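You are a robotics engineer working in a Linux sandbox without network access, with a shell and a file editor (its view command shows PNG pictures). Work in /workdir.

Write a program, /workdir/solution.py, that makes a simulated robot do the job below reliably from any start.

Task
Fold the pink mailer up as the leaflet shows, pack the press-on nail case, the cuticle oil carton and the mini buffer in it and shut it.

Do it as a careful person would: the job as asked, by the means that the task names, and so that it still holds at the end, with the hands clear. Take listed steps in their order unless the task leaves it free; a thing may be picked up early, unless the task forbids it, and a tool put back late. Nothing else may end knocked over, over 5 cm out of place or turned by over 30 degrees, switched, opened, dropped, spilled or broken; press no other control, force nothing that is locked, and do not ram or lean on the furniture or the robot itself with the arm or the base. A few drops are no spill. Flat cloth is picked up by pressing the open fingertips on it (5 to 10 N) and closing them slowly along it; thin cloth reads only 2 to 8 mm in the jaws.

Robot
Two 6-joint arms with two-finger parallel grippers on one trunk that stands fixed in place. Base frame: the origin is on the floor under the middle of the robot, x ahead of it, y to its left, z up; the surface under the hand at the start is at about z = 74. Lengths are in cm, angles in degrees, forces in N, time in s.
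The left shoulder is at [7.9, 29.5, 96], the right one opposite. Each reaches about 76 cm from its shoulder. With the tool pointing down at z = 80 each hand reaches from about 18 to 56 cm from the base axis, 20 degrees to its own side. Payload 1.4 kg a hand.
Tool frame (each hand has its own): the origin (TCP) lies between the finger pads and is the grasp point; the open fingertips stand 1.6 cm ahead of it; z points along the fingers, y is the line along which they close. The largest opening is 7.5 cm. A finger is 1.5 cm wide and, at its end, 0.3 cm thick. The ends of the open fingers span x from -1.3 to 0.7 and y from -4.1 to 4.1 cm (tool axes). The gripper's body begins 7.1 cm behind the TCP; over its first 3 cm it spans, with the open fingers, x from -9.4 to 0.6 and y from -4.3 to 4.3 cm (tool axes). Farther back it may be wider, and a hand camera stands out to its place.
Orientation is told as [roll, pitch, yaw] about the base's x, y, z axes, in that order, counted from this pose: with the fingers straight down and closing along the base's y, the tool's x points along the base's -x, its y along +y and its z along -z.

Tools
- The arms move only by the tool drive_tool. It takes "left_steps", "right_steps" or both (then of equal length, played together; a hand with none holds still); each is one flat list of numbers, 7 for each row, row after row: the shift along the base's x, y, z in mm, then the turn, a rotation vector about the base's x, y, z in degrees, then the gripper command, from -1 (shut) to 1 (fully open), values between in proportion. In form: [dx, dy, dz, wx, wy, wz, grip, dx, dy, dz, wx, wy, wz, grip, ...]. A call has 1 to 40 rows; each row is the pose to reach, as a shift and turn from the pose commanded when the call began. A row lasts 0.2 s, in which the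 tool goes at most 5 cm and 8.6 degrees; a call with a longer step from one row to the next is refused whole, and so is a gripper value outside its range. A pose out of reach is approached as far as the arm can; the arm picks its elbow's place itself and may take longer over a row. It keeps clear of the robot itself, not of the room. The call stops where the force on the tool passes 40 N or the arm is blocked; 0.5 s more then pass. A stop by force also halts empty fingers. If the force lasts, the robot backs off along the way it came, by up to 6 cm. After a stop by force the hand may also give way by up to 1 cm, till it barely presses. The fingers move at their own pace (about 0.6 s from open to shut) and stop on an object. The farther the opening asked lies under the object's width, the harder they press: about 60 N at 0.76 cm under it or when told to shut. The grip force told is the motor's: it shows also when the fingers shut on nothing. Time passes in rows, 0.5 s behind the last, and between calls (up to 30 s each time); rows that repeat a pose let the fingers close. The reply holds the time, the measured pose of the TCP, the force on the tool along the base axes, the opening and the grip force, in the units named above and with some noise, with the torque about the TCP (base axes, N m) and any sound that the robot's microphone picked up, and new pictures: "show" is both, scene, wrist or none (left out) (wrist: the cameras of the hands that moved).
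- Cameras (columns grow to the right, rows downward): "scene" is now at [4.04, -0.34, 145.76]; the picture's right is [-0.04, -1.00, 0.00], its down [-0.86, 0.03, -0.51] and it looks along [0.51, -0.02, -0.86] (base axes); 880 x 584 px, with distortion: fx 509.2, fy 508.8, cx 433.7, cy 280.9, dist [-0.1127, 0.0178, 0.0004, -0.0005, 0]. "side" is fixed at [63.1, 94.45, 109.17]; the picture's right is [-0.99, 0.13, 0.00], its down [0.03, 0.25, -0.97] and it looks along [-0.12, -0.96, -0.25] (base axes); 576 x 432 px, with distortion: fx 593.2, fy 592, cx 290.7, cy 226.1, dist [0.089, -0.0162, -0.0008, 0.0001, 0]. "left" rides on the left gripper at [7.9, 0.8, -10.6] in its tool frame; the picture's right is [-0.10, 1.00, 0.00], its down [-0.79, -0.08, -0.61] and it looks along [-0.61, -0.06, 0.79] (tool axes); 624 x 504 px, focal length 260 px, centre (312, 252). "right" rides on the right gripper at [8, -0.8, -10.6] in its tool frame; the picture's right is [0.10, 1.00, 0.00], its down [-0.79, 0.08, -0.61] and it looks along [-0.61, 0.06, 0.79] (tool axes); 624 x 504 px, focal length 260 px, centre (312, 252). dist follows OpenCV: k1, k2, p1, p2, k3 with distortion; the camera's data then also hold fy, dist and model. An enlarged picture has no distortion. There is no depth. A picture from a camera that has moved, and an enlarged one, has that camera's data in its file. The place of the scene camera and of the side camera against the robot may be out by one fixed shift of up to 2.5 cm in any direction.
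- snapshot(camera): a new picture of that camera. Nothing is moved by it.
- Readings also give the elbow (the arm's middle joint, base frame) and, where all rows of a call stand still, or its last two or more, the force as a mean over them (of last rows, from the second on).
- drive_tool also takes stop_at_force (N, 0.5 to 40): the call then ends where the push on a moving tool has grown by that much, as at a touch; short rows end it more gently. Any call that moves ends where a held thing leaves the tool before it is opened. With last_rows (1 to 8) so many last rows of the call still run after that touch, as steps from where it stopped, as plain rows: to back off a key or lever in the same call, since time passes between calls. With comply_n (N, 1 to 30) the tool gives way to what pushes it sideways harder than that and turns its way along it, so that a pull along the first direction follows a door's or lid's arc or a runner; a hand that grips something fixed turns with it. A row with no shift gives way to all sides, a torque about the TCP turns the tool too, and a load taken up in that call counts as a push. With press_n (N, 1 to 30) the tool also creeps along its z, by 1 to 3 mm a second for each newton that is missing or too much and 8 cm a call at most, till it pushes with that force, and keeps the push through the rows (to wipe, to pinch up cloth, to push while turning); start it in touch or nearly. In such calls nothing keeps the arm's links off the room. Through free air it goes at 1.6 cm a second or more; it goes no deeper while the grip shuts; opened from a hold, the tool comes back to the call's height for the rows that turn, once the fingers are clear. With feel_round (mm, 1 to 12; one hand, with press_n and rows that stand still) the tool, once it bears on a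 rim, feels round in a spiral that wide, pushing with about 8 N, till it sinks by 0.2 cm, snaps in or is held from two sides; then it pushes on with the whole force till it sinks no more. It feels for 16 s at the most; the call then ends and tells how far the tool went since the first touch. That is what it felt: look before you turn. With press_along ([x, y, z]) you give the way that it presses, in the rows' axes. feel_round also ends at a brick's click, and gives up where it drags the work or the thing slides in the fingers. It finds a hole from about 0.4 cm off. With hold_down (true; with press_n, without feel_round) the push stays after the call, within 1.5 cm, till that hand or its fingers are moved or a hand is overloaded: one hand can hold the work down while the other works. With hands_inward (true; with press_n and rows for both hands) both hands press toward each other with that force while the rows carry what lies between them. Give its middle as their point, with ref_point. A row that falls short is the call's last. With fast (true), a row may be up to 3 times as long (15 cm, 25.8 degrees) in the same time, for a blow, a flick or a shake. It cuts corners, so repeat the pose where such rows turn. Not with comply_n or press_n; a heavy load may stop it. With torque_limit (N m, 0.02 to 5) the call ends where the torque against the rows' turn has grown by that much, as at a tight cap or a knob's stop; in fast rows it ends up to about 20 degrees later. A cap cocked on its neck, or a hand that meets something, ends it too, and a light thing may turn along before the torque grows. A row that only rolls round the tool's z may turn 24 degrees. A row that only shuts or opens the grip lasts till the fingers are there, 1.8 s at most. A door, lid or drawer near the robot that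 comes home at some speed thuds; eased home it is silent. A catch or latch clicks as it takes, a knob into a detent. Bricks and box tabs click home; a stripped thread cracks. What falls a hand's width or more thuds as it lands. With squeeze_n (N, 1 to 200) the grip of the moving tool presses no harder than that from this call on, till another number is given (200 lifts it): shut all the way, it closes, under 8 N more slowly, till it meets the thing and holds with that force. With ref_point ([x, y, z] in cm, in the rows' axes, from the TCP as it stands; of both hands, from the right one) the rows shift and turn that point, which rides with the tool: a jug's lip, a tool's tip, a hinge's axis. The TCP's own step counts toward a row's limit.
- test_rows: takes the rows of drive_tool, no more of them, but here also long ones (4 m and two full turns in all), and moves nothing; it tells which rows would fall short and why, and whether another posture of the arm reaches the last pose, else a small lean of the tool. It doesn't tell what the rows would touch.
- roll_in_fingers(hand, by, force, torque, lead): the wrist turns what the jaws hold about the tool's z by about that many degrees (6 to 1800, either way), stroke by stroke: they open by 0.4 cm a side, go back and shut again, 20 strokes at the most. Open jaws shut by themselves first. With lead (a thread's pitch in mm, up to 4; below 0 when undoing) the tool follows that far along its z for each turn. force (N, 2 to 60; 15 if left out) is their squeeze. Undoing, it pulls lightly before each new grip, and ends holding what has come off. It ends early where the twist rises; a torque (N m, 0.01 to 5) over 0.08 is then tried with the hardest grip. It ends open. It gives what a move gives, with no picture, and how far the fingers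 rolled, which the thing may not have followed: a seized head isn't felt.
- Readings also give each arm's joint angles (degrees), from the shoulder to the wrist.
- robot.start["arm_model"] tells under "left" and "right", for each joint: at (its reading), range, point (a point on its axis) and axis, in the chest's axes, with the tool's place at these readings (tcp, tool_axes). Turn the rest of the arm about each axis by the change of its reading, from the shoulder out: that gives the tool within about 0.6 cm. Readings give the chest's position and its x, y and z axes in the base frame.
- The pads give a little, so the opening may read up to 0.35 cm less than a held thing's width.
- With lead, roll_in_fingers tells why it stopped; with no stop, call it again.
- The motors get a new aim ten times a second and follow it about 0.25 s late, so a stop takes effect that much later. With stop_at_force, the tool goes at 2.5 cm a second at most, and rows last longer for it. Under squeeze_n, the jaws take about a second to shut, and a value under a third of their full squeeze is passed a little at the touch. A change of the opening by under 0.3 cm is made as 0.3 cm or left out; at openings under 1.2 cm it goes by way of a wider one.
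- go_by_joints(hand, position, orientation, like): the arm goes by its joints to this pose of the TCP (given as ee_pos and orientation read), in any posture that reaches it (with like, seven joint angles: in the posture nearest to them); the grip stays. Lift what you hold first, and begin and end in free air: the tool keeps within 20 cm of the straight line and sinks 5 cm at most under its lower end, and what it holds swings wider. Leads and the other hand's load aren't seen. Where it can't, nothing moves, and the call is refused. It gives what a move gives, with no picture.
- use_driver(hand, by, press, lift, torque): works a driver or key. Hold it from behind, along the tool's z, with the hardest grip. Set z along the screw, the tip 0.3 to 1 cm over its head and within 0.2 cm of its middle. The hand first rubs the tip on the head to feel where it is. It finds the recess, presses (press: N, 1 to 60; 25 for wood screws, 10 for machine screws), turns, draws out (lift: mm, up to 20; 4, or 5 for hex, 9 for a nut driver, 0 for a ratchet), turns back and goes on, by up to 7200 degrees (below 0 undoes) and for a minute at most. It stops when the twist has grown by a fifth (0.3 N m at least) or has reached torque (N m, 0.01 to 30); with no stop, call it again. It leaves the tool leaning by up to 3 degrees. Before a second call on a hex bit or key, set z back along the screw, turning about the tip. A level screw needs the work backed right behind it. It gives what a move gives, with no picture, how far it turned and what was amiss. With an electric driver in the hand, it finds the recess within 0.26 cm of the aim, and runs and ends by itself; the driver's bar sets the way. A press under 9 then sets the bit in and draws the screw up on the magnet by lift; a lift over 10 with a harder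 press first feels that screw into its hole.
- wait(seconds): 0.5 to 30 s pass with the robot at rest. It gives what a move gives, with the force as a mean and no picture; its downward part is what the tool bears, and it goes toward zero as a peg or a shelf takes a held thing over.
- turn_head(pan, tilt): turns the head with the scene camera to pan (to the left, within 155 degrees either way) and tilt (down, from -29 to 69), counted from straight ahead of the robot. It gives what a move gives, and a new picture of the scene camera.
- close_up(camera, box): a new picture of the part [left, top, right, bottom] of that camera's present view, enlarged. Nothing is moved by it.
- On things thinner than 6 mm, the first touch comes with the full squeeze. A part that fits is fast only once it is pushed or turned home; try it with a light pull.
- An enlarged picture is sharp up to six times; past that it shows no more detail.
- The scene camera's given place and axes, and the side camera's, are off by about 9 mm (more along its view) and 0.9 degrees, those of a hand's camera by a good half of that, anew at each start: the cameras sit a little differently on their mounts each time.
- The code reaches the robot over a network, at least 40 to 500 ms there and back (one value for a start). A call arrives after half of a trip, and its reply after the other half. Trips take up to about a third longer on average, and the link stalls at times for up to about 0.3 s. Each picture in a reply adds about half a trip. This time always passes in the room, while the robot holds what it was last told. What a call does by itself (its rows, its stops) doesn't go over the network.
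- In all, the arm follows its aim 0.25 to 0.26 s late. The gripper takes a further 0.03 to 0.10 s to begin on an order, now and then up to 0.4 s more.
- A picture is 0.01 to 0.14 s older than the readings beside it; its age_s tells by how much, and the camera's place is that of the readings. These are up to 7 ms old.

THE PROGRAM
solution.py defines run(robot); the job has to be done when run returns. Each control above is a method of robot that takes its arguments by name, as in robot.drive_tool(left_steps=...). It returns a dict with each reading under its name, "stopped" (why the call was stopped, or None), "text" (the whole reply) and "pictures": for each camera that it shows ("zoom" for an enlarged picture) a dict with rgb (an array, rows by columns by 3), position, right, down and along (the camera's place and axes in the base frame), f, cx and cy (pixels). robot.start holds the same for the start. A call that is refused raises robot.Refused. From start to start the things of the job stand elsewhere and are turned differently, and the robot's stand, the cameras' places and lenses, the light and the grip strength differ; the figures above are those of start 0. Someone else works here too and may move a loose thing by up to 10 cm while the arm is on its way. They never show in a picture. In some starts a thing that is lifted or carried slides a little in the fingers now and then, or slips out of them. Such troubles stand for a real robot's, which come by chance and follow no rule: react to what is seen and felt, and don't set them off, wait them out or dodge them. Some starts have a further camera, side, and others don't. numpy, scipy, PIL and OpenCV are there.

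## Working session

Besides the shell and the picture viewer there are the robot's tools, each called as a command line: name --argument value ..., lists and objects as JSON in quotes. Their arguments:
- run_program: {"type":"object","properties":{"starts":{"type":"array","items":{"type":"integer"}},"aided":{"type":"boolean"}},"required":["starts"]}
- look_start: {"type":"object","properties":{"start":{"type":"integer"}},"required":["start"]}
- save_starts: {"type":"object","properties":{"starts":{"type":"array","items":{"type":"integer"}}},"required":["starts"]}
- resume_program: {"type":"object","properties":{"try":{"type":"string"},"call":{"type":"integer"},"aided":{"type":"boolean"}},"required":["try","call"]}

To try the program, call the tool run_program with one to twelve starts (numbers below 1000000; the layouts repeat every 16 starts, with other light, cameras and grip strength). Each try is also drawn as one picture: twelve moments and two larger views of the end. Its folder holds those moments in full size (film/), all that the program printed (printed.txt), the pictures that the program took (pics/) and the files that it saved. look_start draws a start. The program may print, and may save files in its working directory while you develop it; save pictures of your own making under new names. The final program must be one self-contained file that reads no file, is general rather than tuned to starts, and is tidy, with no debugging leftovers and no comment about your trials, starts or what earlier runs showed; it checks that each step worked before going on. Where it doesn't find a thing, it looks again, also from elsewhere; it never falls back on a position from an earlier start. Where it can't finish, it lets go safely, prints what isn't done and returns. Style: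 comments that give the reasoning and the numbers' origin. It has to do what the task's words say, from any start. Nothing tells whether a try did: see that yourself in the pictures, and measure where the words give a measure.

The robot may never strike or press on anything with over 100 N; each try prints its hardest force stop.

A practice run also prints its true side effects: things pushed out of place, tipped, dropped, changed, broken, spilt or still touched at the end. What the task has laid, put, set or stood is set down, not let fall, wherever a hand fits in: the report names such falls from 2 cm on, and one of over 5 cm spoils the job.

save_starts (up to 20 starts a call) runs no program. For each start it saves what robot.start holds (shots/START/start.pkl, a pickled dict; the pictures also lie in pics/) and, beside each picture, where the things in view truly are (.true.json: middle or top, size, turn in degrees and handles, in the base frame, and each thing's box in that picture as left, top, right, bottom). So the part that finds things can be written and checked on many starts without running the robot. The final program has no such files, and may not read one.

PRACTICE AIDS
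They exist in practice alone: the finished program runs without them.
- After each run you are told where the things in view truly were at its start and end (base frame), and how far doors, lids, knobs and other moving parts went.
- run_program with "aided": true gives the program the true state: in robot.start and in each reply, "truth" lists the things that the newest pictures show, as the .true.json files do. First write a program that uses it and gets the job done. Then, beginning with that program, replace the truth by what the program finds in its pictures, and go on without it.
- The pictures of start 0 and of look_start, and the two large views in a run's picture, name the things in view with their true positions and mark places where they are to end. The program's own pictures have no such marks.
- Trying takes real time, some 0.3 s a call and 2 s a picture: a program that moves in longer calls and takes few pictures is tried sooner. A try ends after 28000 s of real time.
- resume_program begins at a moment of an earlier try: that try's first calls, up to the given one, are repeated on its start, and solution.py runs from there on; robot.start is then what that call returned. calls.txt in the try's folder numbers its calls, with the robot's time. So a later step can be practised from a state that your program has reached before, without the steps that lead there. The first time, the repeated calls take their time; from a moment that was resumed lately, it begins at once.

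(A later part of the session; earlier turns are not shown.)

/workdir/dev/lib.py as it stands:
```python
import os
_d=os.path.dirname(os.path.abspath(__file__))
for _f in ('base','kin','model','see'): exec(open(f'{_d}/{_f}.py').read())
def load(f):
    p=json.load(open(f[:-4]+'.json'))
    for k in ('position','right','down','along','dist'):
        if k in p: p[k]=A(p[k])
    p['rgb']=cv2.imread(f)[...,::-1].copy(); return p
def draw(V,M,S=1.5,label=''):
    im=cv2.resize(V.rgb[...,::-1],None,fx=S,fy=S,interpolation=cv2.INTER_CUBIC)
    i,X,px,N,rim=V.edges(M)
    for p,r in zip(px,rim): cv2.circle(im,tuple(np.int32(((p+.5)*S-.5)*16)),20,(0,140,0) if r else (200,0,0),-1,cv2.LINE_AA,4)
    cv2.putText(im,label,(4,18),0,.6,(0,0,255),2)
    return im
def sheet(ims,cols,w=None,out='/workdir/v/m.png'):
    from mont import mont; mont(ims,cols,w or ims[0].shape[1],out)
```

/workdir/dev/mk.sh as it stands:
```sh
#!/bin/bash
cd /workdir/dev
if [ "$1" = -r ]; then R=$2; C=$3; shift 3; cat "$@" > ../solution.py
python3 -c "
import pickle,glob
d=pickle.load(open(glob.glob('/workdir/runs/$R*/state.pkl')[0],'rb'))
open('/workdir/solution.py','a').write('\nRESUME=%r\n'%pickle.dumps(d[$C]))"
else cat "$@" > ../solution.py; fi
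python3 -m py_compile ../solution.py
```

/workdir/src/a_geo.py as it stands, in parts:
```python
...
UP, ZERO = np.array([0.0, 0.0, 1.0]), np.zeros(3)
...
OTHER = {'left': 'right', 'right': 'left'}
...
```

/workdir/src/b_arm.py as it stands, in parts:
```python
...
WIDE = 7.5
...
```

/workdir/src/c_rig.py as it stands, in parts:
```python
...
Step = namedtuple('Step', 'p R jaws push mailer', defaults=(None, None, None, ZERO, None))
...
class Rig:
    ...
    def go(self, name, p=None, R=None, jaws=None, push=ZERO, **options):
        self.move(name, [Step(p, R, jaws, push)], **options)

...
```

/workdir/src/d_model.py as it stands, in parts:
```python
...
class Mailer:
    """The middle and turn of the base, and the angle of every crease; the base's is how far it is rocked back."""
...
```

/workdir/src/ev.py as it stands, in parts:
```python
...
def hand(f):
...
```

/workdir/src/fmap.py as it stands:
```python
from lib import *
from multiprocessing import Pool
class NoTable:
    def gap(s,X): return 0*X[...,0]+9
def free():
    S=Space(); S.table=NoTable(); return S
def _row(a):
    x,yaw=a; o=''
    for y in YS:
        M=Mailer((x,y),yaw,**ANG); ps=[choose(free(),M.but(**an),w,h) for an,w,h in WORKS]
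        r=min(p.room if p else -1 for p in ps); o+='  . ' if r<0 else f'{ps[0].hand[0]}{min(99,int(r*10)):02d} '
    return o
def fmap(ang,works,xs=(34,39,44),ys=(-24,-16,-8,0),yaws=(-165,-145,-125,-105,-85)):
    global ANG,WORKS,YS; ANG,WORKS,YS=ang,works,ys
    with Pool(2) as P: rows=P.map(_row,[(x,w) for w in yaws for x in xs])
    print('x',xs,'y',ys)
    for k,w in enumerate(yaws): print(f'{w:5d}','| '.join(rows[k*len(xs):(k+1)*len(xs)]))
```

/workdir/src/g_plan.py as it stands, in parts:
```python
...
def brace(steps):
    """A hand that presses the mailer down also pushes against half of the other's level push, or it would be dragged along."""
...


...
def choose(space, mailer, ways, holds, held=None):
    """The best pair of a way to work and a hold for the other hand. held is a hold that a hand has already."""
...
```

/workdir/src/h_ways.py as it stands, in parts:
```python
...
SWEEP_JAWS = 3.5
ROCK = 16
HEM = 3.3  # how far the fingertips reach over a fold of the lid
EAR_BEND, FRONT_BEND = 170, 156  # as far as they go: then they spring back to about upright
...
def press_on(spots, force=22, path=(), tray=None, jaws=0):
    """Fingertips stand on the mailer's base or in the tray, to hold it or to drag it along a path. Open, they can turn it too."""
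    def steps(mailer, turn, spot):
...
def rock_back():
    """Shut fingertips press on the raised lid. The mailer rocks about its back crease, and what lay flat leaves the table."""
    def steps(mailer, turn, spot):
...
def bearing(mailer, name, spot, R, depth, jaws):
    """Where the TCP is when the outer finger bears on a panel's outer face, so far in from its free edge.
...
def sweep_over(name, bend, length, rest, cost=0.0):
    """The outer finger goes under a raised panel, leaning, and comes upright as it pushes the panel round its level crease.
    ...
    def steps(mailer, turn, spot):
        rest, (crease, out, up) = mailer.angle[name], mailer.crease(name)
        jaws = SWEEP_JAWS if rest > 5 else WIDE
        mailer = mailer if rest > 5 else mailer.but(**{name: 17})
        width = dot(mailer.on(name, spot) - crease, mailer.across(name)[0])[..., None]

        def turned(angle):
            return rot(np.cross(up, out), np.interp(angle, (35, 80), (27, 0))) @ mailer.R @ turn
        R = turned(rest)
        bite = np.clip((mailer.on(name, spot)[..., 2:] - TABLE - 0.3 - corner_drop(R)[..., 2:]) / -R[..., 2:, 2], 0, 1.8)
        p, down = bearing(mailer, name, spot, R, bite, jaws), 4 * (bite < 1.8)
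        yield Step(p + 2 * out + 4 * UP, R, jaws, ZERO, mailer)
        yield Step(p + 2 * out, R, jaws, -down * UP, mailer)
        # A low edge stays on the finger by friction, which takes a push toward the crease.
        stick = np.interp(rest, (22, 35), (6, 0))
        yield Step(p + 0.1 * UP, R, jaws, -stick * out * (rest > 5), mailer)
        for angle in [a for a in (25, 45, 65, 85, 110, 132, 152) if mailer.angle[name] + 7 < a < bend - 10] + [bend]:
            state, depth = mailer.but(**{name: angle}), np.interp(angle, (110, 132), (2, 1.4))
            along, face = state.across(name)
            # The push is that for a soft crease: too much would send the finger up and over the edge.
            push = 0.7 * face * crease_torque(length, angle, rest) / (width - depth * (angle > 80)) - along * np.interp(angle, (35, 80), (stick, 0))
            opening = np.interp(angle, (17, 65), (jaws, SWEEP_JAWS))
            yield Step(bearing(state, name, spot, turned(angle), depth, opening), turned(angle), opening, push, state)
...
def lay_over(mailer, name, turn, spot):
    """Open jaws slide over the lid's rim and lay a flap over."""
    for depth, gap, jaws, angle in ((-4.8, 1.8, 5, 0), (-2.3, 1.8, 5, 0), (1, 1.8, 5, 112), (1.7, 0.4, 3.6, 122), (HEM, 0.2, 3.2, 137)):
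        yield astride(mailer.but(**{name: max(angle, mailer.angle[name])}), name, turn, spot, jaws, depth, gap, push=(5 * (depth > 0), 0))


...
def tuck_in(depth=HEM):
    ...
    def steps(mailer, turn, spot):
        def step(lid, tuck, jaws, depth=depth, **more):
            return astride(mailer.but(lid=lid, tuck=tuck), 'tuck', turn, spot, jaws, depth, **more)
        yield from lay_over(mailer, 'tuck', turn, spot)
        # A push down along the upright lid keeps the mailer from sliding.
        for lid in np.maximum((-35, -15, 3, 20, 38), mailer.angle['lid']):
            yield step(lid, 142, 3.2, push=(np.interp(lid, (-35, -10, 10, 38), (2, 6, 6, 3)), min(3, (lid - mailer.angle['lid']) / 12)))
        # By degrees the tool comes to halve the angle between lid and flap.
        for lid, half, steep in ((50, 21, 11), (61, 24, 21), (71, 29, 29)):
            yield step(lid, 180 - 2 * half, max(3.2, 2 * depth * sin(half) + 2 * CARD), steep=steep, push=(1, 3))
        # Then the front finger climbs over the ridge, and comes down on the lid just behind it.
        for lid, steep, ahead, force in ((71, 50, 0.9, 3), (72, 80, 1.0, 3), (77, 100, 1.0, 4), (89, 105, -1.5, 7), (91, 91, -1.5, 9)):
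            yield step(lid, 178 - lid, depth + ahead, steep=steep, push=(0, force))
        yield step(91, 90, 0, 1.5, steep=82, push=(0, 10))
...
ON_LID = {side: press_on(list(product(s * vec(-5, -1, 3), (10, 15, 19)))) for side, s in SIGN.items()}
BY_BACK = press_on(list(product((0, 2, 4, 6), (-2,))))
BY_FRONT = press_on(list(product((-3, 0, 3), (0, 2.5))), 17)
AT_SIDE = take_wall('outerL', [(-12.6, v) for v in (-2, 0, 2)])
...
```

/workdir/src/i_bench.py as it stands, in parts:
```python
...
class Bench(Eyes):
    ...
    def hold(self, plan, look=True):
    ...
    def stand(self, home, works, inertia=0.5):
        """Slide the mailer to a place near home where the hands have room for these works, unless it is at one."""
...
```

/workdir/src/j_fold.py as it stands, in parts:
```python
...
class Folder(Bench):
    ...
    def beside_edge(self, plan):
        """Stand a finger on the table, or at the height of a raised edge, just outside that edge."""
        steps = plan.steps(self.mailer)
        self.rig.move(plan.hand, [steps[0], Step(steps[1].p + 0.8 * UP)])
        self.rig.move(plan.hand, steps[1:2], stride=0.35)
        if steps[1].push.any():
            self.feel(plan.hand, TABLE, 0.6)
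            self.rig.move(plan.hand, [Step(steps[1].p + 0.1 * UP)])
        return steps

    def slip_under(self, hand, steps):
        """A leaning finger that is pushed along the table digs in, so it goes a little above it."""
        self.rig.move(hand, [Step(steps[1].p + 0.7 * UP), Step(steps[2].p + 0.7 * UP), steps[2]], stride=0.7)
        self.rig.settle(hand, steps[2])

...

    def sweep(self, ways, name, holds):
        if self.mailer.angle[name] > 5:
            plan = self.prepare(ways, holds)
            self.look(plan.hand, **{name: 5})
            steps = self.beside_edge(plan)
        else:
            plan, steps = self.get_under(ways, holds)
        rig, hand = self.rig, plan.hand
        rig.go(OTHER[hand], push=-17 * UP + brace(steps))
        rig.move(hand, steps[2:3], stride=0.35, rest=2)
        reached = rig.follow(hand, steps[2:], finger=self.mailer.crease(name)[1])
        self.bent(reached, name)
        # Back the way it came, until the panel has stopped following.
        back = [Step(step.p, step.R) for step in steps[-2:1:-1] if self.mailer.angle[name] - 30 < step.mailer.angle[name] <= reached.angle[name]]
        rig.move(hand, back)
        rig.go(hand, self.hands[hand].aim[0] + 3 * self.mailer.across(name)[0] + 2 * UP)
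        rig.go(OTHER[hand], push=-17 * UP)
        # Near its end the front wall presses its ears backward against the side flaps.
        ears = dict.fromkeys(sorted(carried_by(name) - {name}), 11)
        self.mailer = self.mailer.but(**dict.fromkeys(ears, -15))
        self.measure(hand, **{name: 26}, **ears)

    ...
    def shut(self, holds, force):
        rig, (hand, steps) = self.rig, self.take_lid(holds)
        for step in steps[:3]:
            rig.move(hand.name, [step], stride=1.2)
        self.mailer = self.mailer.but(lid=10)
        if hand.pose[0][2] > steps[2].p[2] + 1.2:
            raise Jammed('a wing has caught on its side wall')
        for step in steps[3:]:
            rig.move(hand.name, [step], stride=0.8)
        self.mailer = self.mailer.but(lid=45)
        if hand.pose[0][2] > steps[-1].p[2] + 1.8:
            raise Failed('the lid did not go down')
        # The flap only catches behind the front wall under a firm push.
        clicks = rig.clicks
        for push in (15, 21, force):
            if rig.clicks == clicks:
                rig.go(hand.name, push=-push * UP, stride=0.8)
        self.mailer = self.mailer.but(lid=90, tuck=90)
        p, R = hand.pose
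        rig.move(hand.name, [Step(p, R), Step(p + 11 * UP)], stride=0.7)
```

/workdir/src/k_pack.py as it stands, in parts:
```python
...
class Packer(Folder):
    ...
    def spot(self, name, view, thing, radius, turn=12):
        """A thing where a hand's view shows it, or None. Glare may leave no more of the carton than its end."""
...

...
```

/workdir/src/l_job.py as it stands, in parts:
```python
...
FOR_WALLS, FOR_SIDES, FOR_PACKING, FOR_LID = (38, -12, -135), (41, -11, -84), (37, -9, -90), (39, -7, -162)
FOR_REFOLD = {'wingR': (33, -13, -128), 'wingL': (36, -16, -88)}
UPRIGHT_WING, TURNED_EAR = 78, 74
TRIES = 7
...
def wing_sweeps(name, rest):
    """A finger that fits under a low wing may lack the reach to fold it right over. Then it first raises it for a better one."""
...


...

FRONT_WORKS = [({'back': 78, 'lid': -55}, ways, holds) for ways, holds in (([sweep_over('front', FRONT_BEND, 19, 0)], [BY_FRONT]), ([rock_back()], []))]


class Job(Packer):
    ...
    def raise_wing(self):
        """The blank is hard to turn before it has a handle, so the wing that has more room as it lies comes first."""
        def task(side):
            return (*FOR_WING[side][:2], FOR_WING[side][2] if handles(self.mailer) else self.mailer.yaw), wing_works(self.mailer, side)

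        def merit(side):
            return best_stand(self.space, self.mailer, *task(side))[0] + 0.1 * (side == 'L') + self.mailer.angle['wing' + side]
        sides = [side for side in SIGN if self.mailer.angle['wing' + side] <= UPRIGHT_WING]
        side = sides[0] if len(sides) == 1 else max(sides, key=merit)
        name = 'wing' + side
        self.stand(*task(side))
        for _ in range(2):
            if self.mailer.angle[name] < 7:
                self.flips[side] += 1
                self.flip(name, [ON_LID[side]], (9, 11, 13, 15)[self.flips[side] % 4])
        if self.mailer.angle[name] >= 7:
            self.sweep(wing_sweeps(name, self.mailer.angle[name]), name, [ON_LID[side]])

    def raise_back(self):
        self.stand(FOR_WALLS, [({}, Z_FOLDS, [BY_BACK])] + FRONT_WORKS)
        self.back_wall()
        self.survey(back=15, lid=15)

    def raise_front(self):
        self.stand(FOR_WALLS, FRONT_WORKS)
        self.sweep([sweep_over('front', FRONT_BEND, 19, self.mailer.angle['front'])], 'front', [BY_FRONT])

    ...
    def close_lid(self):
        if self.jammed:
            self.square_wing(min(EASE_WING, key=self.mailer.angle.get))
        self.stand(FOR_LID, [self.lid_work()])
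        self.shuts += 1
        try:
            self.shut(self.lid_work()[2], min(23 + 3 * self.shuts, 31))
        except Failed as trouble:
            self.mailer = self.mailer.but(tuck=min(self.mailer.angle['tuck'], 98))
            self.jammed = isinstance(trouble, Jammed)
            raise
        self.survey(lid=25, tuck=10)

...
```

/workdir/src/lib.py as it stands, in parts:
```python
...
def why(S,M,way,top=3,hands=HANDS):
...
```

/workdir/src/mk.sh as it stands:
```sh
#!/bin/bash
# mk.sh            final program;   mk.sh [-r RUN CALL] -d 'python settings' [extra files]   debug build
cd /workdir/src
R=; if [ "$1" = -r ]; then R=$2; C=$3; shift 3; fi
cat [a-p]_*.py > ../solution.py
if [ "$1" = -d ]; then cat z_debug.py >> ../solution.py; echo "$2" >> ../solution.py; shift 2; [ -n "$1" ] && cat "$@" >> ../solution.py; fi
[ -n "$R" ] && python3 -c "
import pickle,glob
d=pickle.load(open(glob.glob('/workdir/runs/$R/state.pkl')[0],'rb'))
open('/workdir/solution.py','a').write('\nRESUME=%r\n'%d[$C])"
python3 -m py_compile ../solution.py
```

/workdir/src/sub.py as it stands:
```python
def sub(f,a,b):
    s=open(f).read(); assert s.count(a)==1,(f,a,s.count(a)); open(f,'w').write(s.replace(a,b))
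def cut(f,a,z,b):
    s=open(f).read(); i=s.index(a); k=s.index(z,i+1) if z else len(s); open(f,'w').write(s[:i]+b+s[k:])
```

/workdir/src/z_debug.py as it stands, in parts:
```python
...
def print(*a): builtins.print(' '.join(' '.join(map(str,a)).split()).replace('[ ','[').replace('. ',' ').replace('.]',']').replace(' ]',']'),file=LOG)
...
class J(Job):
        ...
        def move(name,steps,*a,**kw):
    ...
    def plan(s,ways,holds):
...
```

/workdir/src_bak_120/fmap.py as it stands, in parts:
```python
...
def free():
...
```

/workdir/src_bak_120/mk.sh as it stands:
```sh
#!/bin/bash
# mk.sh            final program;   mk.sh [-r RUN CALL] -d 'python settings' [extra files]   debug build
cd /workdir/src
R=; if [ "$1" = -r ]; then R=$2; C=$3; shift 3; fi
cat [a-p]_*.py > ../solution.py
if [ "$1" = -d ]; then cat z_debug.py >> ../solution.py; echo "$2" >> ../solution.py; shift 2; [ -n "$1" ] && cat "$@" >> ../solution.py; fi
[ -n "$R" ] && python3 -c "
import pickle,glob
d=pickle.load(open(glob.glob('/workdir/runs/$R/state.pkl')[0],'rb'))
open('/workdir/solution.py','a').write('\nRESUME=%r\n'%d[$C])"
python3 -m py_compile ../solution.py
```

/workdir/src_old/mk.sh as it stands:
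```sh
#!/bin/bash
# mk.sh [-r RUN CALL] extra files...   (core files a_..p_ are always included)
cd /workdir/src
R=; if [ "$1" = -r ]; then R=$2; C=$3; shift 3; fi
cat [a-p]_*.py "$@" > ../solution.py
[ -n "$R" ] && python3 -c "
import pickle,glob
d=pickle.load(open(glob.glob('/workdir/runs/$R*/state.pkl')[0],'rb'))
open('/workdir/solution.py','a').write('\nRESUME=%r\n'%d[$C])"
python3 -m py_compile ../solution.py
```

```bash
cd /workdir/src; python3 - <<'EOF'
from sub import *
sub('h_ways.py',"(1.7, 0.4, 3.6, 122), (HEM, 0.2, 3.2, 137)","(1.7, 0.4, 3.8, 121), (HEM, 0.2, HEM_JAWS, 136)")
sub('h_ways.py',"HEM = 3.3  # how far the fingertips reach over a fold of the lid","HEM, HEM_JAWS = 3.3, 3.4  # how far the fingertips reach over a fold of the lid, and the opening that then holds its flap at 140 degrees")
sub('h_ways.py',"yield step(lid, 142, 3.2, push=(np.interp(lid, (-35, -10, 10, 38), (2, 6, 6, 3)), min(3, (lid - mailer.angle['lid']) / 12)))","yield step(lid, 140, HEM_JAWS, push=(np.interp(lid, (-35, -10, 10, 38), (2, 4, 4, 1.5)), min(2.5, (lid - mailer.angle['lid']) / 12)))")
sub('h_ways.py',"((50, 21, 11), (61, 24, 21), (71, 29, 29))","((50, 22, 11), (61, 25, 21), (71, 29, 29))")
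sub('h_ways.py',"max(3.2, 2 * depth","max(HEM_JAWS, 2 * depth")
sub('h_ways.py',"""-R[..., 2:, 2], 0, 1.8)
        p, down = bearing(mailer, name, spot, R, bite, jaws), 4 * (bite < 1.8)""","""-R[..., 2:, 2], 0, deepest)
        p, down = bearing(mailer, name, spot, R, bite, jaws), 4 * (bite < deepest)""")
sub('h_ways.py',"        jaws = SWEEP_JAWS if rest > 5 else WIDE\n","        jaws, deepest = (SWEEP_JAWS, 1.8) if rest > 5 else (WIDE, 2.4)\n")
sub('h_ways.py',"BY_FRONT = press_on(list(product((-3, 0, 3), (0, 2.5))), 17)","BY_FRONT, ON_BASE = press_on(list(product((-4, 0, 4), (-0.5,)))), press_on(list(product((-3, 0, 3), (0, 2.5))), 17)")
sub('j_fold.py',"Step(steps[1].p + 0.8 * UP)])\n        self.rig.move(plan.hand, steps[1:2], stride=0.35)","Step(steps[1].p + 1.5 * UP)])\n        self.rig.move(plan.hand, steps[1:2], stride=0.35)")
sub('j_fold.py',"[Step(steps[1].p + 0.7 * UP), Step(steps[2].p + 0.7 * UP), steps[2]]","[Step(steps[1].p + 1.3 * UP), Step(steps[2].p + 1.3 * UP), steps[2]]")
sub('j_fold.py',"""        rig, hand = self.rig, plan.hand
        rig.go(OTHER[hand], push=-17 * UP + brace(steps))""","""        rig, hand, holding = self.rig, plan.hand, plan.hold.steps(self.mailer)[-1].push
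        rig.go(OTHER[hand], push=0.9 * holding + brace(steps))""")
sub('l_job.py',"""FRONT_WORKS = [({'back': 78, 'lid': -55}, ways, holds) for ways, holds in (([sweep_over('front', FRONT_BEND, 19, 0)], [BY_FRONT]), ([rock_back()], []))]
""","""def front_works(rest):
    \"\"\"While the wall is lifted, the base has to be held near it or it tilts. Then that hand makes way for the wall.\"\"\"
    angles = {'back': 78, 'lid': -55, 'front': rest}
    return ([(angles, [sweep_over('front', 100, 19, rest)], [BY_FRONT])] * (rest < 30) + [(angles, [rock_back()], [])] * (rest < 5)
            + [({**angles, 'front': max(rest, 30)}, [sweep_over('front', FRONT_BEND, 19, max(rest, 30))], [ON_BASE])])
""")
sub('l_job.py',"+ FRONT_WORKS)","+ front_works(0))")
sub('l_job.py',"""        self.stand(FOR_WALLS, FRONT_WORKS)
        self.sweep([sweep_over('front', FRONT_BEND, 19, self.mailer.angle['front'])], 'front', [BY_FRONT])""","""        self.stand(FOR_WALLS, front_works(self.mailer.angle['front']))
        self.sweep('front', *front_works(self.mailer.angle['front'])[0][1:])""")
sub('l_job.py',"self.sweep(wing_sweeps(name, self.mailer.angle[name]), name, [ON_LID[side]])","self.sweep(name, wing_sweeps(name, self.mailer.angle[name]), [ON_LID[side]])")
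sub('j_fold.py',"def sweep(self, ways, name, holds):","def sweep(self, name, ways, holds):")
sub('j_fold.py',"""        # The flap only catches behind the front wall under a firm push.
        clicks = rig.clicks
        for push in (15, 21, force):
            if rig.clicks == clicks:
                rig.go(hand.name, push=-push * UP, stride=0.8)
""","""        rig.go(hand.name, push=-force * UP, stride=0.6, rest=3)
""")
sub('l_job.py',"min(23 + 3 * self.shuts, 31)","min(17 + 4 * self.shuts, 28)")
EOF
cat > t.py <<'EOF'
from fmap import *
ang=dict(wingR=90,wingL=90)
w=front_works(0)
for k in (0,2): fmap(ang,[w[k]],yaws=(-170,-150,-130,-110,-90))
EOF
time python3 t.py
```

```text
x (34, 39, 44) y (-24, -16, -8, 0)
 -170   . l00 l00   . | l00 l13 l04 l05 |   . l02 l03 l01 
 -150 l08 l10 l10 l10 |   . l10 l10 l10 |   . l03 l16 l10 
 -130   . l10 l10 l02 | l14 l10 l10 l10 |   . l16 l16 l16 
 -110   .   .   .   . |   .   . l07 l12 |   . l04 l16 l16 
  -90   .   .   .   . | r05 r07   .   . | r05 r15 r07   . 
x (34, 39, 44) y (-24, -16, -8, 0)
 -170   .   .   .   . | l03 l12 l05   . |   . l00 l00 l03 
 -150   . l00 l00 l05 |   . l04 l08 l01 |   .   . l03 l03 
 -130 l00 l00 l00 l00 | l04 l08 l03 l03 |   . l03 l03 l03 
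 -110   .   . l00   . |   . l00 l00 l03 |   . l00 l03 l10 
  -90   .   .   .   . | r00   .   .   . |   . r00 r00 l08 
real	0m43.916s
user	1m13.824s
sys	0m7.437s
```

```bash
cd /workdir/src; cat > t.py <<'EOF'
from fmap import *
M=Mailer((38,-12),-135,wingR=90,wingL=90,back=78,lid=-55,front=45)
w=sweep_over('front',156,19,45)
why(free(),M,w,top=4,hands=['left'])
for holds in ([],[ON_BASE],[press_on(list(product((-5,0,5),(1,2.5,3.5))),17)]):
    p=choose(free(),M,[w],holds); print(p.room,p.i,p.hold and (p.hold.room,p.hold.way.spot[p.hold.i],(M.R.T@p.hold.steps(M)[0].R).T.round(1).tolist()))
why(free(),M,ON_BASE,top=3,hands=['right'])
EOF
python3 t.py; grep -h -A1 "== .* raise the front" ../runs/119_start*/log.txt | grep PLAN | cut -c1-170; grep -h "PLAN sweep_over" ../runs/119_start*/log.txt | grep "12.2" | cut -c1-170 | head -20
```

```text
   l 0 z [ 0.   0.5 -0.9] x [1. 0. 0.] [ -4.  -12.2] thing0 3.5@0arm fearL 3.8@3[-4  1 -2.] front 4.4@3[-5  1 -4.]
   l 2 z [ 0.   0.5 -0.9] x [-1.  0.  0.] [ -4.  -12.2] thing0 3.5@0arm reach 3.9@7 front 4.4@3[-5 -1 -4.]
   l 26 z [ 0.3  0.4 -0.8] x [-1.   0.1 -0.3] [ -4.  -12.2] thing0 3.5@0arm reach 4.8@7 wingL 5.3@7[-1  3 -8.]
   l 50 z [ 0.5  0.4 -0.8] x [-0.8  0.2 -0.5] [ -4.  -12.2] thing0 3.5@0arm J6 4.2@4 reach 4.2@7
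2.5 0 None
1.0061318863266384 84 (np.float64(1.0061318863266384), array([3. , 2.5]), [[0.8, -0.5, -0.3], [-0.5, -0.9, 0.2], [-0.4, 0.0, -0.9]])
1.426606813872054 28 (np.float64(1.426606813872054), array([5. , 3.5]), [[0.4, 0.9, -0.3], [0.7, -0.5, -0.5], [-0.5, -0.0, -0.8]])
   r 4 z [ 0.  0. -1.] x [ 1. -0.  0.] [3. 0.] thing0 3.5@0arm lid 4.1@2[-1 -3 -8.] back 4.1@2[-1 -3 -8.]
   r 6 z [ 0.  0. -1.] x [0.9 0.5 0. ] [-3.  0.] thing0 3.5@0arm wingR 4.3@2[  8   0 -12.] table 4.6@2[-5 -1 -4.]
   r 72 z [-0.   0.2 -1. ] x [1. 0. 0.] [-3.  0.] thing0 3.5@0arm table 4.3@2[-5  1 -4.] wingL 5.3@2[-6 -3 -8.]
191 PLAN sweep_over 1.2 l [-4 -12.2] z[0.3 0.2 -0.9] x[1 -0.1 0.2] | r [3 2.5] z[-0.4 -0 -0.9] x[0.8 -0.5 -0.3]
231 PLAN sweep_over 1.2 l [4 -12.2] z[-0.3 0.2 -0.9] x[-1 -0.1 0.2] | r [-3 2.5] z[0.1 -0.1 -1] x[0.9 0.5 0]
155 PLAN sweep_over 1.8 l [4 -12.2] z[-0.3 0.2 -0.9] x[-1 -0.1 0.2] | r [-3 2.5] z[0.1 -0.1 -1] x[0.9 0.5 0]
274 PLAN sweep_over 1.3 l [4 -12.2] z[-0.3 0.2 -0.9] x[-1 -0.1 0.2] | r [-3 2.5] z[0.1 -0.1 -1] x[0.9 0.5 0]
359 PLAN sweep_over 1.3 l [-4 -12.2] z[0.3 0.2 -0.9] x[1 -0.1 0.3] | r [3 2.5] z[-0.4 -0 -0.9] x[0.5 -0.9 -0.2]
151 PLAN sweep_over 1.7 l [-4 -12.2] z[0.3 0.2 -0.9] x[1 -0.1 0.2] | r [3 2.5] z[-0.4 0 -0.9] x[0.8 -0.5 -0.3]
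168 PLAN sweep_over 1.2 l [4 -12.2] z[-0.3 0.2 -0.9] x[-1 -0.1 0.2] | r [-3 2.5] z[-0 -0.2 -1] x[0.9 0.5 -0.1]
191 PLAN sweep_over 1.1 l [4 -12.2] z[-0.3 0.2 -0.9] x[-1 -0.1 0.2] | r [-3 2.5] z[0.1 -0.1 -1] x[0.9 0.5 0]
257 PLAN sweep_over 0.8 l [4 -12.2] z[-0.3 0.2 -0.9] x[-1 -0.1 0.3] | r [-3 2.5] z[-0 -0.2 -1] x[0.9 0.5 -0.1]
191 PLAN sweep_over 1.7 l [-4 -12.2] z[0.3 0.2 -0.9] x[1 -0.1 0.2] | r [3 2.5] z[-0.5 -0 -0.8] x[0.7 -0.5 -0.5]
191 PLAN sweep_over 1.2 l [-4 -12.2] z[0.3 0.2 -0.9] x[1 -0.1 0.2] | r [3 2.5] z[-0.4 -0 -0.9] x[0.8 -0.5 -0.3]
231 PLAN sweep_over 1.2 l [4 -12.2] z[-0.3 0.2 -0.9] x[-1 -0.1 0.2] | r [-3 2.5] z[0.1 -0.1 -1] x[0.9 0.5 0]
165 PLAN sweep_over 0.4 l [4 -12.2] z[-0.3 0.2 -0.9] x[-1 -0.1 0.2] | r [-3 2.5] z[0.1 -0.1 -1] x[0.9 0.5 0]
211 PLAN sweep_over 0.3 l [4 -12.2] z[-0.3 0.2 -0.9] x[-1 -0.1 0.2] | r [-3 2.5] z[0.1 -0.1 -1] x[0.9 0.5 0]
253 PLAN sweep_over 0.4 l [4 -12.2] z[-0.3 0.2 -0.9] x[-1 -0.1 0.2] | r [-3 2.5] z[0.1 -0.1 -1] x[0.9 0.5 0]
155 PLAN sweep_over 1.8 l [4 -12.2] z[-0.3 0.2 -0.9] x[-1 -0.1 0.2] | r [-3 2.5] z[0.1 -0.1 -1] x[0.9 0.5 0]
189 PLAN sweep_over 0.6 l [-4 -12.2] z[0.3 0.2 -0.9] x[1 -0.1 0.2] | r [3 2.5] z[-0.4 0 -0.9] x[0.5 -0.9 -0.2]
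274 PLAN sweep_over 1.3 l [4 -12.2] z[-0.3 0.2 -0.9] x[-1 -0.1 0.2] | r [-3 2.5] z[0.1 -0.1 -1] x[0.9 0.5 0]
318 PLAN sweep_over 1.9 l [-4 -12.2] z[0.3 0.2 -0.9] x[1 -0.1 0.2] | r [3 2.5] z[-0.5 0 -0.8] x[0.7 -0.5 -0.5]
359 PLAN sweep_over 1.3 l [-4 -12.2] z[0.3 0.2 -0.9] x[1 -0.1 0.3] | r [3 2.5] z[-0.4 -0 -0.9] x[0.5 -0.9 -0.2]
228 PLAN sweep_over 0.9 l [-4 -12.2] z[0 0.3 -1] x[1 0 0] | r [3 2.5] z[-0.4 0 -0.9] x[0.5 -0.9 -0.2]
289 PLAN sweep_over 1.5 l [-4 -12.2] z[0 0.3 -1] x[1 -0 0] | r [3 2.5] z[-0.4 0 -0.9] x[0.5 -0.9 -0.2]
219 PLAN sweep_over 1.9 l [4 -12.2] z[-0.3 0.2 -0.9] x[-1 -0.1 0.2] | r [-3 2.5] z[0.1 -0.1 -1] x[0.9 0.5 0]
253 PLAN sweep_over 0.9 l [-4 -12.2] z[0.3 0.2 -0.9] x[1 -0.1 0.2] | r [3 2.5] z[-0.4 0 -0.9] x[0.5 -0.9 -0.2]
285 PLAN sweep_over 1.7 l [4 -12.2] z[-0.3 0.2 -0.9] x[-1 -0.1 0.2] | r [0 2.5] z[0.3 -0.3 -0.9] x[0.9 0.5 0.1]
191 PLAN sweep_over 0.9 l [4 -12.2] z[-0.3 0.2 -0.9] x[-1 -0.1 0.2] | r [-3 2.5] z[0.1 -0.1 -1] x[0.9 0.5 0]
237 PLAN sweep_over 0.7 l [4 -12.2] z[-0.3 0.2 -0.9] x[-1 -0.1 0.3] | r [-3 2.5] z[0.3 -0.3 -0.9] x[0.5 0.9 -0.1]
151 PLAN sweep_over 1.7 l [-4 -12.2] z[0.3 0.2 -0.9] x[1 -0.1 0.2] | r [3 2.5] z[-0.4 0 -0.9] x[0.8 -0.5 -0.3]
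168 PLAN sweep_over 1.2 l [4 -12.2] z[-0.3 0.2 -0.9] x[-1 -0.1 0.2] | r [-3 2.5] z[-0 -0.2 -1] x[0.9 0.5 -0.1]
191 PLAN sweep_over 1.1 l [4 -12.2] z[-0.3 0.2 -0.9] x[-1 -0.1 0.2] | r [-3 2.5] z[0.1 -0.1 -1] x[0.9 0.5 0]
```

```bash
cd /workdir/src; cat > t.py <<'EOF'
from fmap import *
ang=dict(wingR=90,wingL=90,back=78,lid=-55,front=45)
w=sweep_over('front',156,19,45)
for h in (ON_BASE,press_on(list(product((-5,-2,2,5),(2.5,))),18)): fmap(ang,[({},[w],[h])],yaws=(-170,-150,-130,-110,-90))
EOF
time python3 t.py
```

```text
x (34, 39, 44) y (-24, -16, -8, 0)
 -170   .   .   .   . | l03 l12 l00   . |   . l00 l00 l03 
 -150   . l03 l03 l05 |   . l04 l08 l01 |   .   . l03 l03 
 -130 l10 l12 l00 l00 | l00 l03 l10 l03 |   . l03 l10 l03 
 -110 l03 l09 l00 l03 |   . l06 l03 l03 |   . l07 l03 l08 
  -90 r00 r00   .   . | r00 r03 r00 r02 |   . r03 r03 l07 
x (34, 39, 44) y (-24, -16, -8, 0)
 -170   . l01 l04 l04 | l04 l12 l05 l05 |   . l00 l00 l05 
 -150   . l06 l06 l06 |   .   . l06 l05 |   .   . l06 l05 
 -130 l14 l13 l14 l14 | l00 l06 l06 l08 |   . l02 l06 l14 
 -110 l07 l09 l09 l09 | l06 l09 l10 l03 | l07 l08 l14 l08 
  -90 r00 r00   .   . | r09 r09 r00 r02 |   . r03 l07 l08 
real	1m0.500s
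user	1m45.827s
sys	0m12.595s
```

```bash
cd /workdir/src; python3 - <<'EOF'
from sub import *
sub('h_ways.py',"press_on(list(product((-3, 0, 3), (0, 2.5))), 17)","press_on(list(product((-5, -2, 2, 5), (2.5,))), 19)")
sub('l_job.py',"""            + [({**angles, 'front': max(rest, 30)}, [sweep_over('front', FRONT_BEND, 19, max(rest, 30))], [ON_BASE])])""","""            + [({**angles, 'front': max(rest, 45)}, [sweep_over('front', FRONT_BEND, 19, 45)], [ON_BASE])])""")
sub('l_job.py',"UPRIGHT_WING, TURNED_EAR = 78, 74","UPRIGHT_WING, TURNED_EAR = 80, 74")
EOF
cat e_see.py; cat f_find.py | head -5
```

```text
# ---------------------------------------------------------------- seeing the mailer

def edge_samples(pitch=0.7):
    """Points along the blank's cut edges and creases: panel's number, place, direction, and the way that a cut faces."""
    rows = []
    for k, (name, (parent, crease, out, outline)) in enumerate(PANELS.items()):
        for a, b in zip(vec(outline), np.roll(outline, -1, 0)):
            def along(point, way):
                return abs((a - point) @ way) + abs((b - point) @ way) < 0.02
            if not any(child[0] == name and along(*child[1:3]) for child in PANELS.values()):
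                n, facing = max(1, round(norm(b - a) / pitch)), unit(b - a)[::-1] * (-1, 1)
                facing *= 0 if parent and along(crease, out) else np.sign((a - np.mean(outline, 0)) @ facing)
                rows += [(k, *(a + (b - a) * (i + .5) / n), *unit(b - a), *facing) for i in range(n)]
    return vec(rows)


def carried_by(name):
    return {name}.union(*[carried_by(child) for child, panel in PANELS.items() if panel[0] == name])


SAMPLES = edge_samples()
MOVES_WITH = {name: np.isin(SAMPLES[:, 0], [list(PANELS).index(n) for n in carried_by(name)]) for name in PANELS}


def card_depth(mailer, eye, X):
    """Where the rays from the eye through X first meet card, as a share of the way to X (inf: nowhere)."""
    first = np.full(len(X), np.inf)
    for name, (N, offset) in SIDES.items():
        R, t = mailer.frame(name)
        start, rays = (eye - t) @ R, (X - eye) @ R
        k = (np.sign(start[2]) * CARD / 2 - start[2]) / (rays[:, 2] + 1e-9)
        hit = (k > 0) & ((start[:2] + k[:, None] * rays[:, :2]) @ N > offset).all(1)
        first = np.where(hit, np.minimum(first, k), first)
    return first


def colours(rgb, blur=0.9):
    """Pinkness, yellowness and lightness. As logarithms they change by a mere constant with light and colour cast."""
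    r, g, b = np.moveaxis(np.log(cv2.GaussianBlur(rgb.astype(np.float32), (0, 0), blur) + 12), -1, 0)
    return r + b - 2 * g, r - b, (r + g + b) / 3


# The model's edges as a camera sees them: number of the sample, place, pixel, normal in the picture (off the card),
# whether it is on the outline, how wide its cut face looks in cm, and its share where several lie on one spot.
Edges = namedtuple('Edges', 'i X px N rim cut share')


class View:
    """A picture made ready for fitting. turn (about the pivot) and shift put its camera's place right."""

    def __init__(self, picture, pivot=None, balls=()):
        self.given, self.rgb = picture, picture['rgb']
        self.pivot = picture['position'] if pivot is None else pivot
        self.turn, self.shift = np.eye(3), np.zeros(3)
        self.pink, self.yellow, self.light = colours(self.rgb)
        self.red, self.blind = (self.pink + self.yellow) / 2, np.zeros_like(self.pink)
        ring = np.outer(cos(np.arange(0, 360, 30)), picture['right']) + np.outer(sin(np.arange(0, 360, 30)), picture['down'])
        for X, r in balls:
            ray = X - picture['position']
            if ray @ picture['along'] > max(0.45 * norm(ray), r):
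                cv2.fillConvexPoly(self.blind, np.int32(project(picture, X + 1.15 * r * ring)), 1)

    @property
    def camera(self):
        return {**self.given, 'position': self.pivot + self.turn @ (self.given['position'] - self.pivot) + self.shift,
                **{k: self.turn @ self.given[k] for k in ('right', 'down', 'along')}}

    def scale(self, X):
        """Pixels to the centimetre."""
        cam = self.camera
        return cam['f'] / np.median((X - cam['position']) @ cam['along'])

    def edges(self, mailer):
        cam = self.camera
        eye, (X, T, out) = cam['position'], np.zeros((3, len(SAMPLES), 3))
        for k, name in enumerate(PANELS):
            (R, t), i = mailer.frame(name), SAMPLES[:, 0] == k
            X[i] = t + SAMPLES[i, 1:3] @ R[:, :2].T + R[:, 2] * np.sign((eye - t) @ R[:, 2]) * CARD / 2
            T[i], out[i] = SAMPLES[i, 3:5] @ R[:, :2].T, SAMPLES[i, 5:7] @ R[:, :2].T
        px = project(cam, X)
        i = np.flatnonzero((unit(X - eye) @ cam['along'] > 0.45) & (px > 4).all(1) & (px + 5 < self.pink.shape[::-1]).all(1))
        X, T, px, cut = X[i], T[i], px[i], CARD * dot(out[i], unit(eye - X[i])).clip(0)
        side = unit(np.cross(X - eye, T))
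        here, one, other = card_depth(mailer, eye, np.r_[X, X + side * .45, X - side * .45]).reshape(3, -1)
        seen = (here > 1 - 0.35 / norm(X - eye)) & (np.isfinite(np.minimum(one, other)) | (cut > 0.2))
        side *= np.where(np.isinf(one) == np.isinf(other), np.sign(dot(side, out[i]) + 1e-9), np.where(np.isinf(one), 1, -1))[:, None]
        N = unit((project(cam, X + T * .1) - px)[:, ::-1] * (-1, 1))
        N *= np.sign(dot(project(cam, X + side * .1) - px, N))[:, None]
        rays = unit(X - eye)[seen]
        crowd = np.maximum(1 - np.sqrt(np.abs(2 - 2 * rays @ rays.T)) * norm(X - eye)[seen] / 0.5, 0).sum(0)
        return Edges(*(a[seen] for a in (i, X, px, N, np.isinf(one) != np.isinf(other), cut)), 1 / crowd)

    def evidence(self, edges, reach):
        """How much like each edge the picture looks (0 to 1; nan: hidden) up to reach cm beside it, and the pixels to a step."""
        scale, (px, N, cut) = self.scale(edges.X), (a[:, None] for a in (edges.px, edges.N, edges.cut))
        step = max(0.6, 0.06 * scale)
        n, k = int(reach * scale / step) + 1, round(max(0.27 * scale, 3) / step)
        offsets = np.arange(-n - k, n + k + 1)[:, None] * step

        def profile(image, by=0.0, slides=(-.7, 0, .7), border=cv2.BORDER_REPLICATE):
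            lines = [px + N * (offsets + by) + N[..., ::-1] * (-s * k * step, s * k * step) for s in slides]
            return np.mean([cv2.remap(image, np.float32(m), None, cv2.INTER_LINEAR, borderMode=border, borderValue=1) for m in lines], 0)

        def change(values, by):
            return values[:, k - by:len(offsets) - k - by] - values[:, k + by:len(offsets) - k + by]

        def likeness(strength):
            return strength.clip(0) ** 2 / (1 + strength ** 2)
        pink, light, red = profile(self.pink), profile(self.light), profile(self.red, cut[..., None] * scale / 2)
        # The outline is where the pink ends; an edge in front of other card is a step or a dark line in the lightness.
        furrow = (light[:, :-2 * k] + light[:, 2 * k:]) / 2 - light[:, k:-k]
        line = np.maximum(np.abs(change(light, 1)) / .16, furrow / .08) * (np.abs(change(pink, k)) < .25)
        border = np.where(edges.rim[:, None], likeness(change(pink, k // 2) / .09), 0.6 * likeness(line))
        # A cut face is white and black, and so less red than card or wood on either side.
        band, trust = likeness((np.minimum(red[:, :-2 * k], red[:, 2 * k:]) - red[:, k:-k]) / np.where(edges.rim[:, None], .03, .05)), np.clip(cut * scale - 1, 0, 1)
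        both = border + trust * np.where(edges.rim[:, None], .3, .8) * (band - border)
        return np.where(profile(self.blind, 0, (0,), cv2.BORDER_CONSTANT)[:, k:-k] < .01, both, np.nan), step


def best_offsets(J, likeness, share, prior, wide, rng):
    """The changes z (in units of their spread) that bring the edges, which move by J z, onto what looks like them."""
    n, rows, z = likeness.shape[1] // 2, np.arange(len(J)), np.zeros(J.shape[1])
    cover = np.eye(len(z))
    for blur in (6, 5, 4, 3, 2.5, 2) if wide else ():
        soft = cv2.GaussianBlur(cv2.dilate(np.float32(likeness), np.ones((1, int(blur) * 2 - 1))), (31, 1), blur / 1.5)
        soft, Z = np.pad(soft, ((0, 0), (1, 1)), constant_values=.1), rng.multivariate_normal(z, cover, 1500)
        score = soft[rows, np.clip(np.rint(Z @ J.T) + n + 1, 0, 2 * n + 2).astype(int)] @ share - 1.5 * dot(Z + prior, Z + prior)
        best = Z[np.argsort(-score)[:60]]
        z, cover = best.mean(0), np.cov(best.T) * 1.3 + 1e-4 * np.eye(len(z))
    offsets = np.arange(-n, n + 1)
    for width in np.geomspace(min(6, n / 2.5), 1.5, 8):
        near = np.exp(-.5 * ((offsets - (J @ z)[:, None]) / width) ** 2)
        pull = near * likeness ** 2
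        aim = pull @ offsets / (pull.sum(1) + 1e-9)
        weight = share * pull.sum(1) / (pull.sum(1) + 0.05 * near.sum(1) + 1e-9) / (4 * max(width, 2) ** 2)
        H = J.T @ (J * weight[:, None]) + np.eye(len(z))
        z = np.linalg.solve(H, J.T @ (weight * aim) - prior)
    return z


def fit(view, mailer, turn=0, shift=0, place=0, yaw=0, reach=2.5, **creases):
    """Fit the camera, the base and the creases to a picture; the arguments tell how unsure each is.

    Gives the mailer, and the share of its outline that was found.
    """
    spread = vec([turn] * 3 + [shift] * 3 + [place] * 2 + [yaw] + list(creases.values())) + 1e-3
    total, rng = 0 * spread, np.random.default_rng(0)
    for search in (reach, 1.0, 0.4):
        i, X, px, N, rim, _, share = edges = view.edges(mailer)
        if len(i) < 12:
            return mailer, 0.0
        cam, (likeness, step) = view.camera, view.evidence(edges, search)
        G = np.stack([dot(project(cam, X + e * .05) - px, N) / .05 for e in np.eye(3)], 1) / step

        def about(point):
            return np.radians(np.cross(X - point, G))
        J = [-about(view.pivot + view.shift), -G, G[:, :2], about(mailer.centre)[:, 2:]]
        for name in creases:
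            point, out, up = mailer.crease(name)
            J.append((about(point) @ np.cross(out, up) * MOVES_WITH[name][i])[:, None])
        J = np.hstack(J) * spread
        z = best_offsets(J, np.nan_to_num(likeness, nan=.1), share, total / spread, search > 1.5, rng)
        d = z * spread
        total += d
        view.turn, view.shift = spin(d[:3]) @ view.turn, view.shift + d[3:6]
        mailer = mailer.moved(mailer.centre[:2] + d[6:8], mailer.yaw + d[8])
        mailer = mailer.but(**{name: mailer.angle[name] + a for name, a in zip(creases, d[9:])})
    n = likeness.shape[1] // 2
    found = likeness[np.arange(len(i)), np.clip(np.rint(J @ z) + n, 0, 2 * n).astype(int)][rim]
    return mailer, share[rim] @ (found > .4) / max(share[rim] @ np.isfinite(found), 10)


def agreement(view, mailer, within=0.15):
    """Each edge sample that the picture bears out, within so many cm, counts for the model; each other one against it."""
    edges = view.edges(mailer)
    if not len(edges.i):
        return 0.0
    return np.nansum(edges.share * (view.evidence(edges, within)[0].max(1) - np.where(edges.rim | (edges.cut > 0.15), .4, .2)))


def likely_angles(mailer, name, spread, step):
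    low, high = {'lid': (-90, 92), 'win': (-15, 125), 'tuc': (-15, 172), 'fea': (-45, 115), 'bea': (-45, 115)}.get(name[:3], (0, 96))
    return np.unique(np.clip(mailer.angle[name] + np.arange(-4 * spread, 4 * spread + 1, step), low, high))


def with_angles(mailer, angles):
    """The two creases of a side wall's narrow top bend alike."""
    return mailer.but(**{twin: angle for name, angle in angles for twin in (name, name.replace('inner', 'top'))})


def scan(views, mailer, **creases):
    """Try one or two creases at all angles that they may have, for a bend that failed leaves them far from the expected ones."""
    def merit(state):
        return (sum(agreement(view, state, 0.15 * len(creases) ** 2) for view in views)
                - sum(abs(state.angle[name] - mailer.angle[name]) / spread for name, spread in creases.items()))
    choices = product(*(likely_angles(mailer, name, spread, 4 * len(creases)) for name, spread in creases.items()))
    return max((with_angles(mailer, zip(creases, choice)) for choice in choices), key=merit)


def doubts(mailer, spread, **creases):
    """How unsure the creases are: some by name, and all that are neither flat nor held square, for these shift in handling."""
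    return {**{name: spread for name, angle in mailer.angle.items() if angle % 90 and not name.startswith('top')}, **creases}


def refine(views, mailer, **creases):
    """Scan the creases: first those in doubt that hang on each other together, then each by itself."""
    for pair in (('back', 'lid'), ('lid', 'tuck'), ('outerL', 'innerL'), ('outerR', 'innerR')):
        if all(name in creases for name in pair):
            mailer = scan(views, mailer, **{name: creases[name] for name in pair})
            mailer = fit(views[-1], mailer, reach=1, **dict.fromkeys(pair, 5))[0]
    for name, spread in doubts(mailer, 6, **creases).items():
        if name in creases or name not in ('back', 'lid'):
            mailer = scan(views, mailer, **{name: spread})
    return mailer


def mount_error(picture, p, R, opening):
    """The shift of a hand's camera (tool axes) that puts the open fingertips where it shows them; None if unclear."""
    tips, found = p + vec([(0.6, s * (opening / 2 + .15), TIP) for s in (-1, 1)]) @ R.T, []
    red = cv2.GaussianBlur(picture['rgb'][..., 0].astype(np.float32), (0, 0), 0.7)
    for x, y in np.int32(project(picture, tips)):
        window = red[y - 30:y + 45, x - 30:x + 30]
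        ground, finger = np.median(window[:8]), np.percentile(window, 5)
        dark = cv2.morphologyEx(np.uint8(window < .55 * finger + .45 * ground), cv2.MORPH_OPEN, np.ones((3, 3)))
        n, labels = cv2.connectedComponents(dark)
        rows, columns = np.nonzero(labels == 1 + np.argmax(np.bincount(labels[-1], minlength=n + 1)[1:]))
        if ground < 1.7 * finger + 10 or len(rows) < 100 or rows.min() < 3 or (rows <= rows.min() + 3).sum() > 45:
            return None
        found.append((x - 30 + columns[rows <= rows.min() + 2].mean(), y - 30.5 + rows.min()))
    best = least_squares(lambda d: (project({**picture, 'position': picture['position'] + R @ d}, tips) - found).ravel(), np.zeros(3))
    return best.x if np.abs(best.fun).max() < 2.5 and norm(best.x) < 2 else None


# ---------------------------------------------------------------- finding things on the table

class Map:
    """A level square seen from above; rows run along x and columns along y."""
```

```bash
cd /workdir/src; ./mk.sh -d 'TRIES=4; MAX_TIME=5400'; cp -r /workdir/src /workdir/src_bak_124
```

```text
(no output)
```

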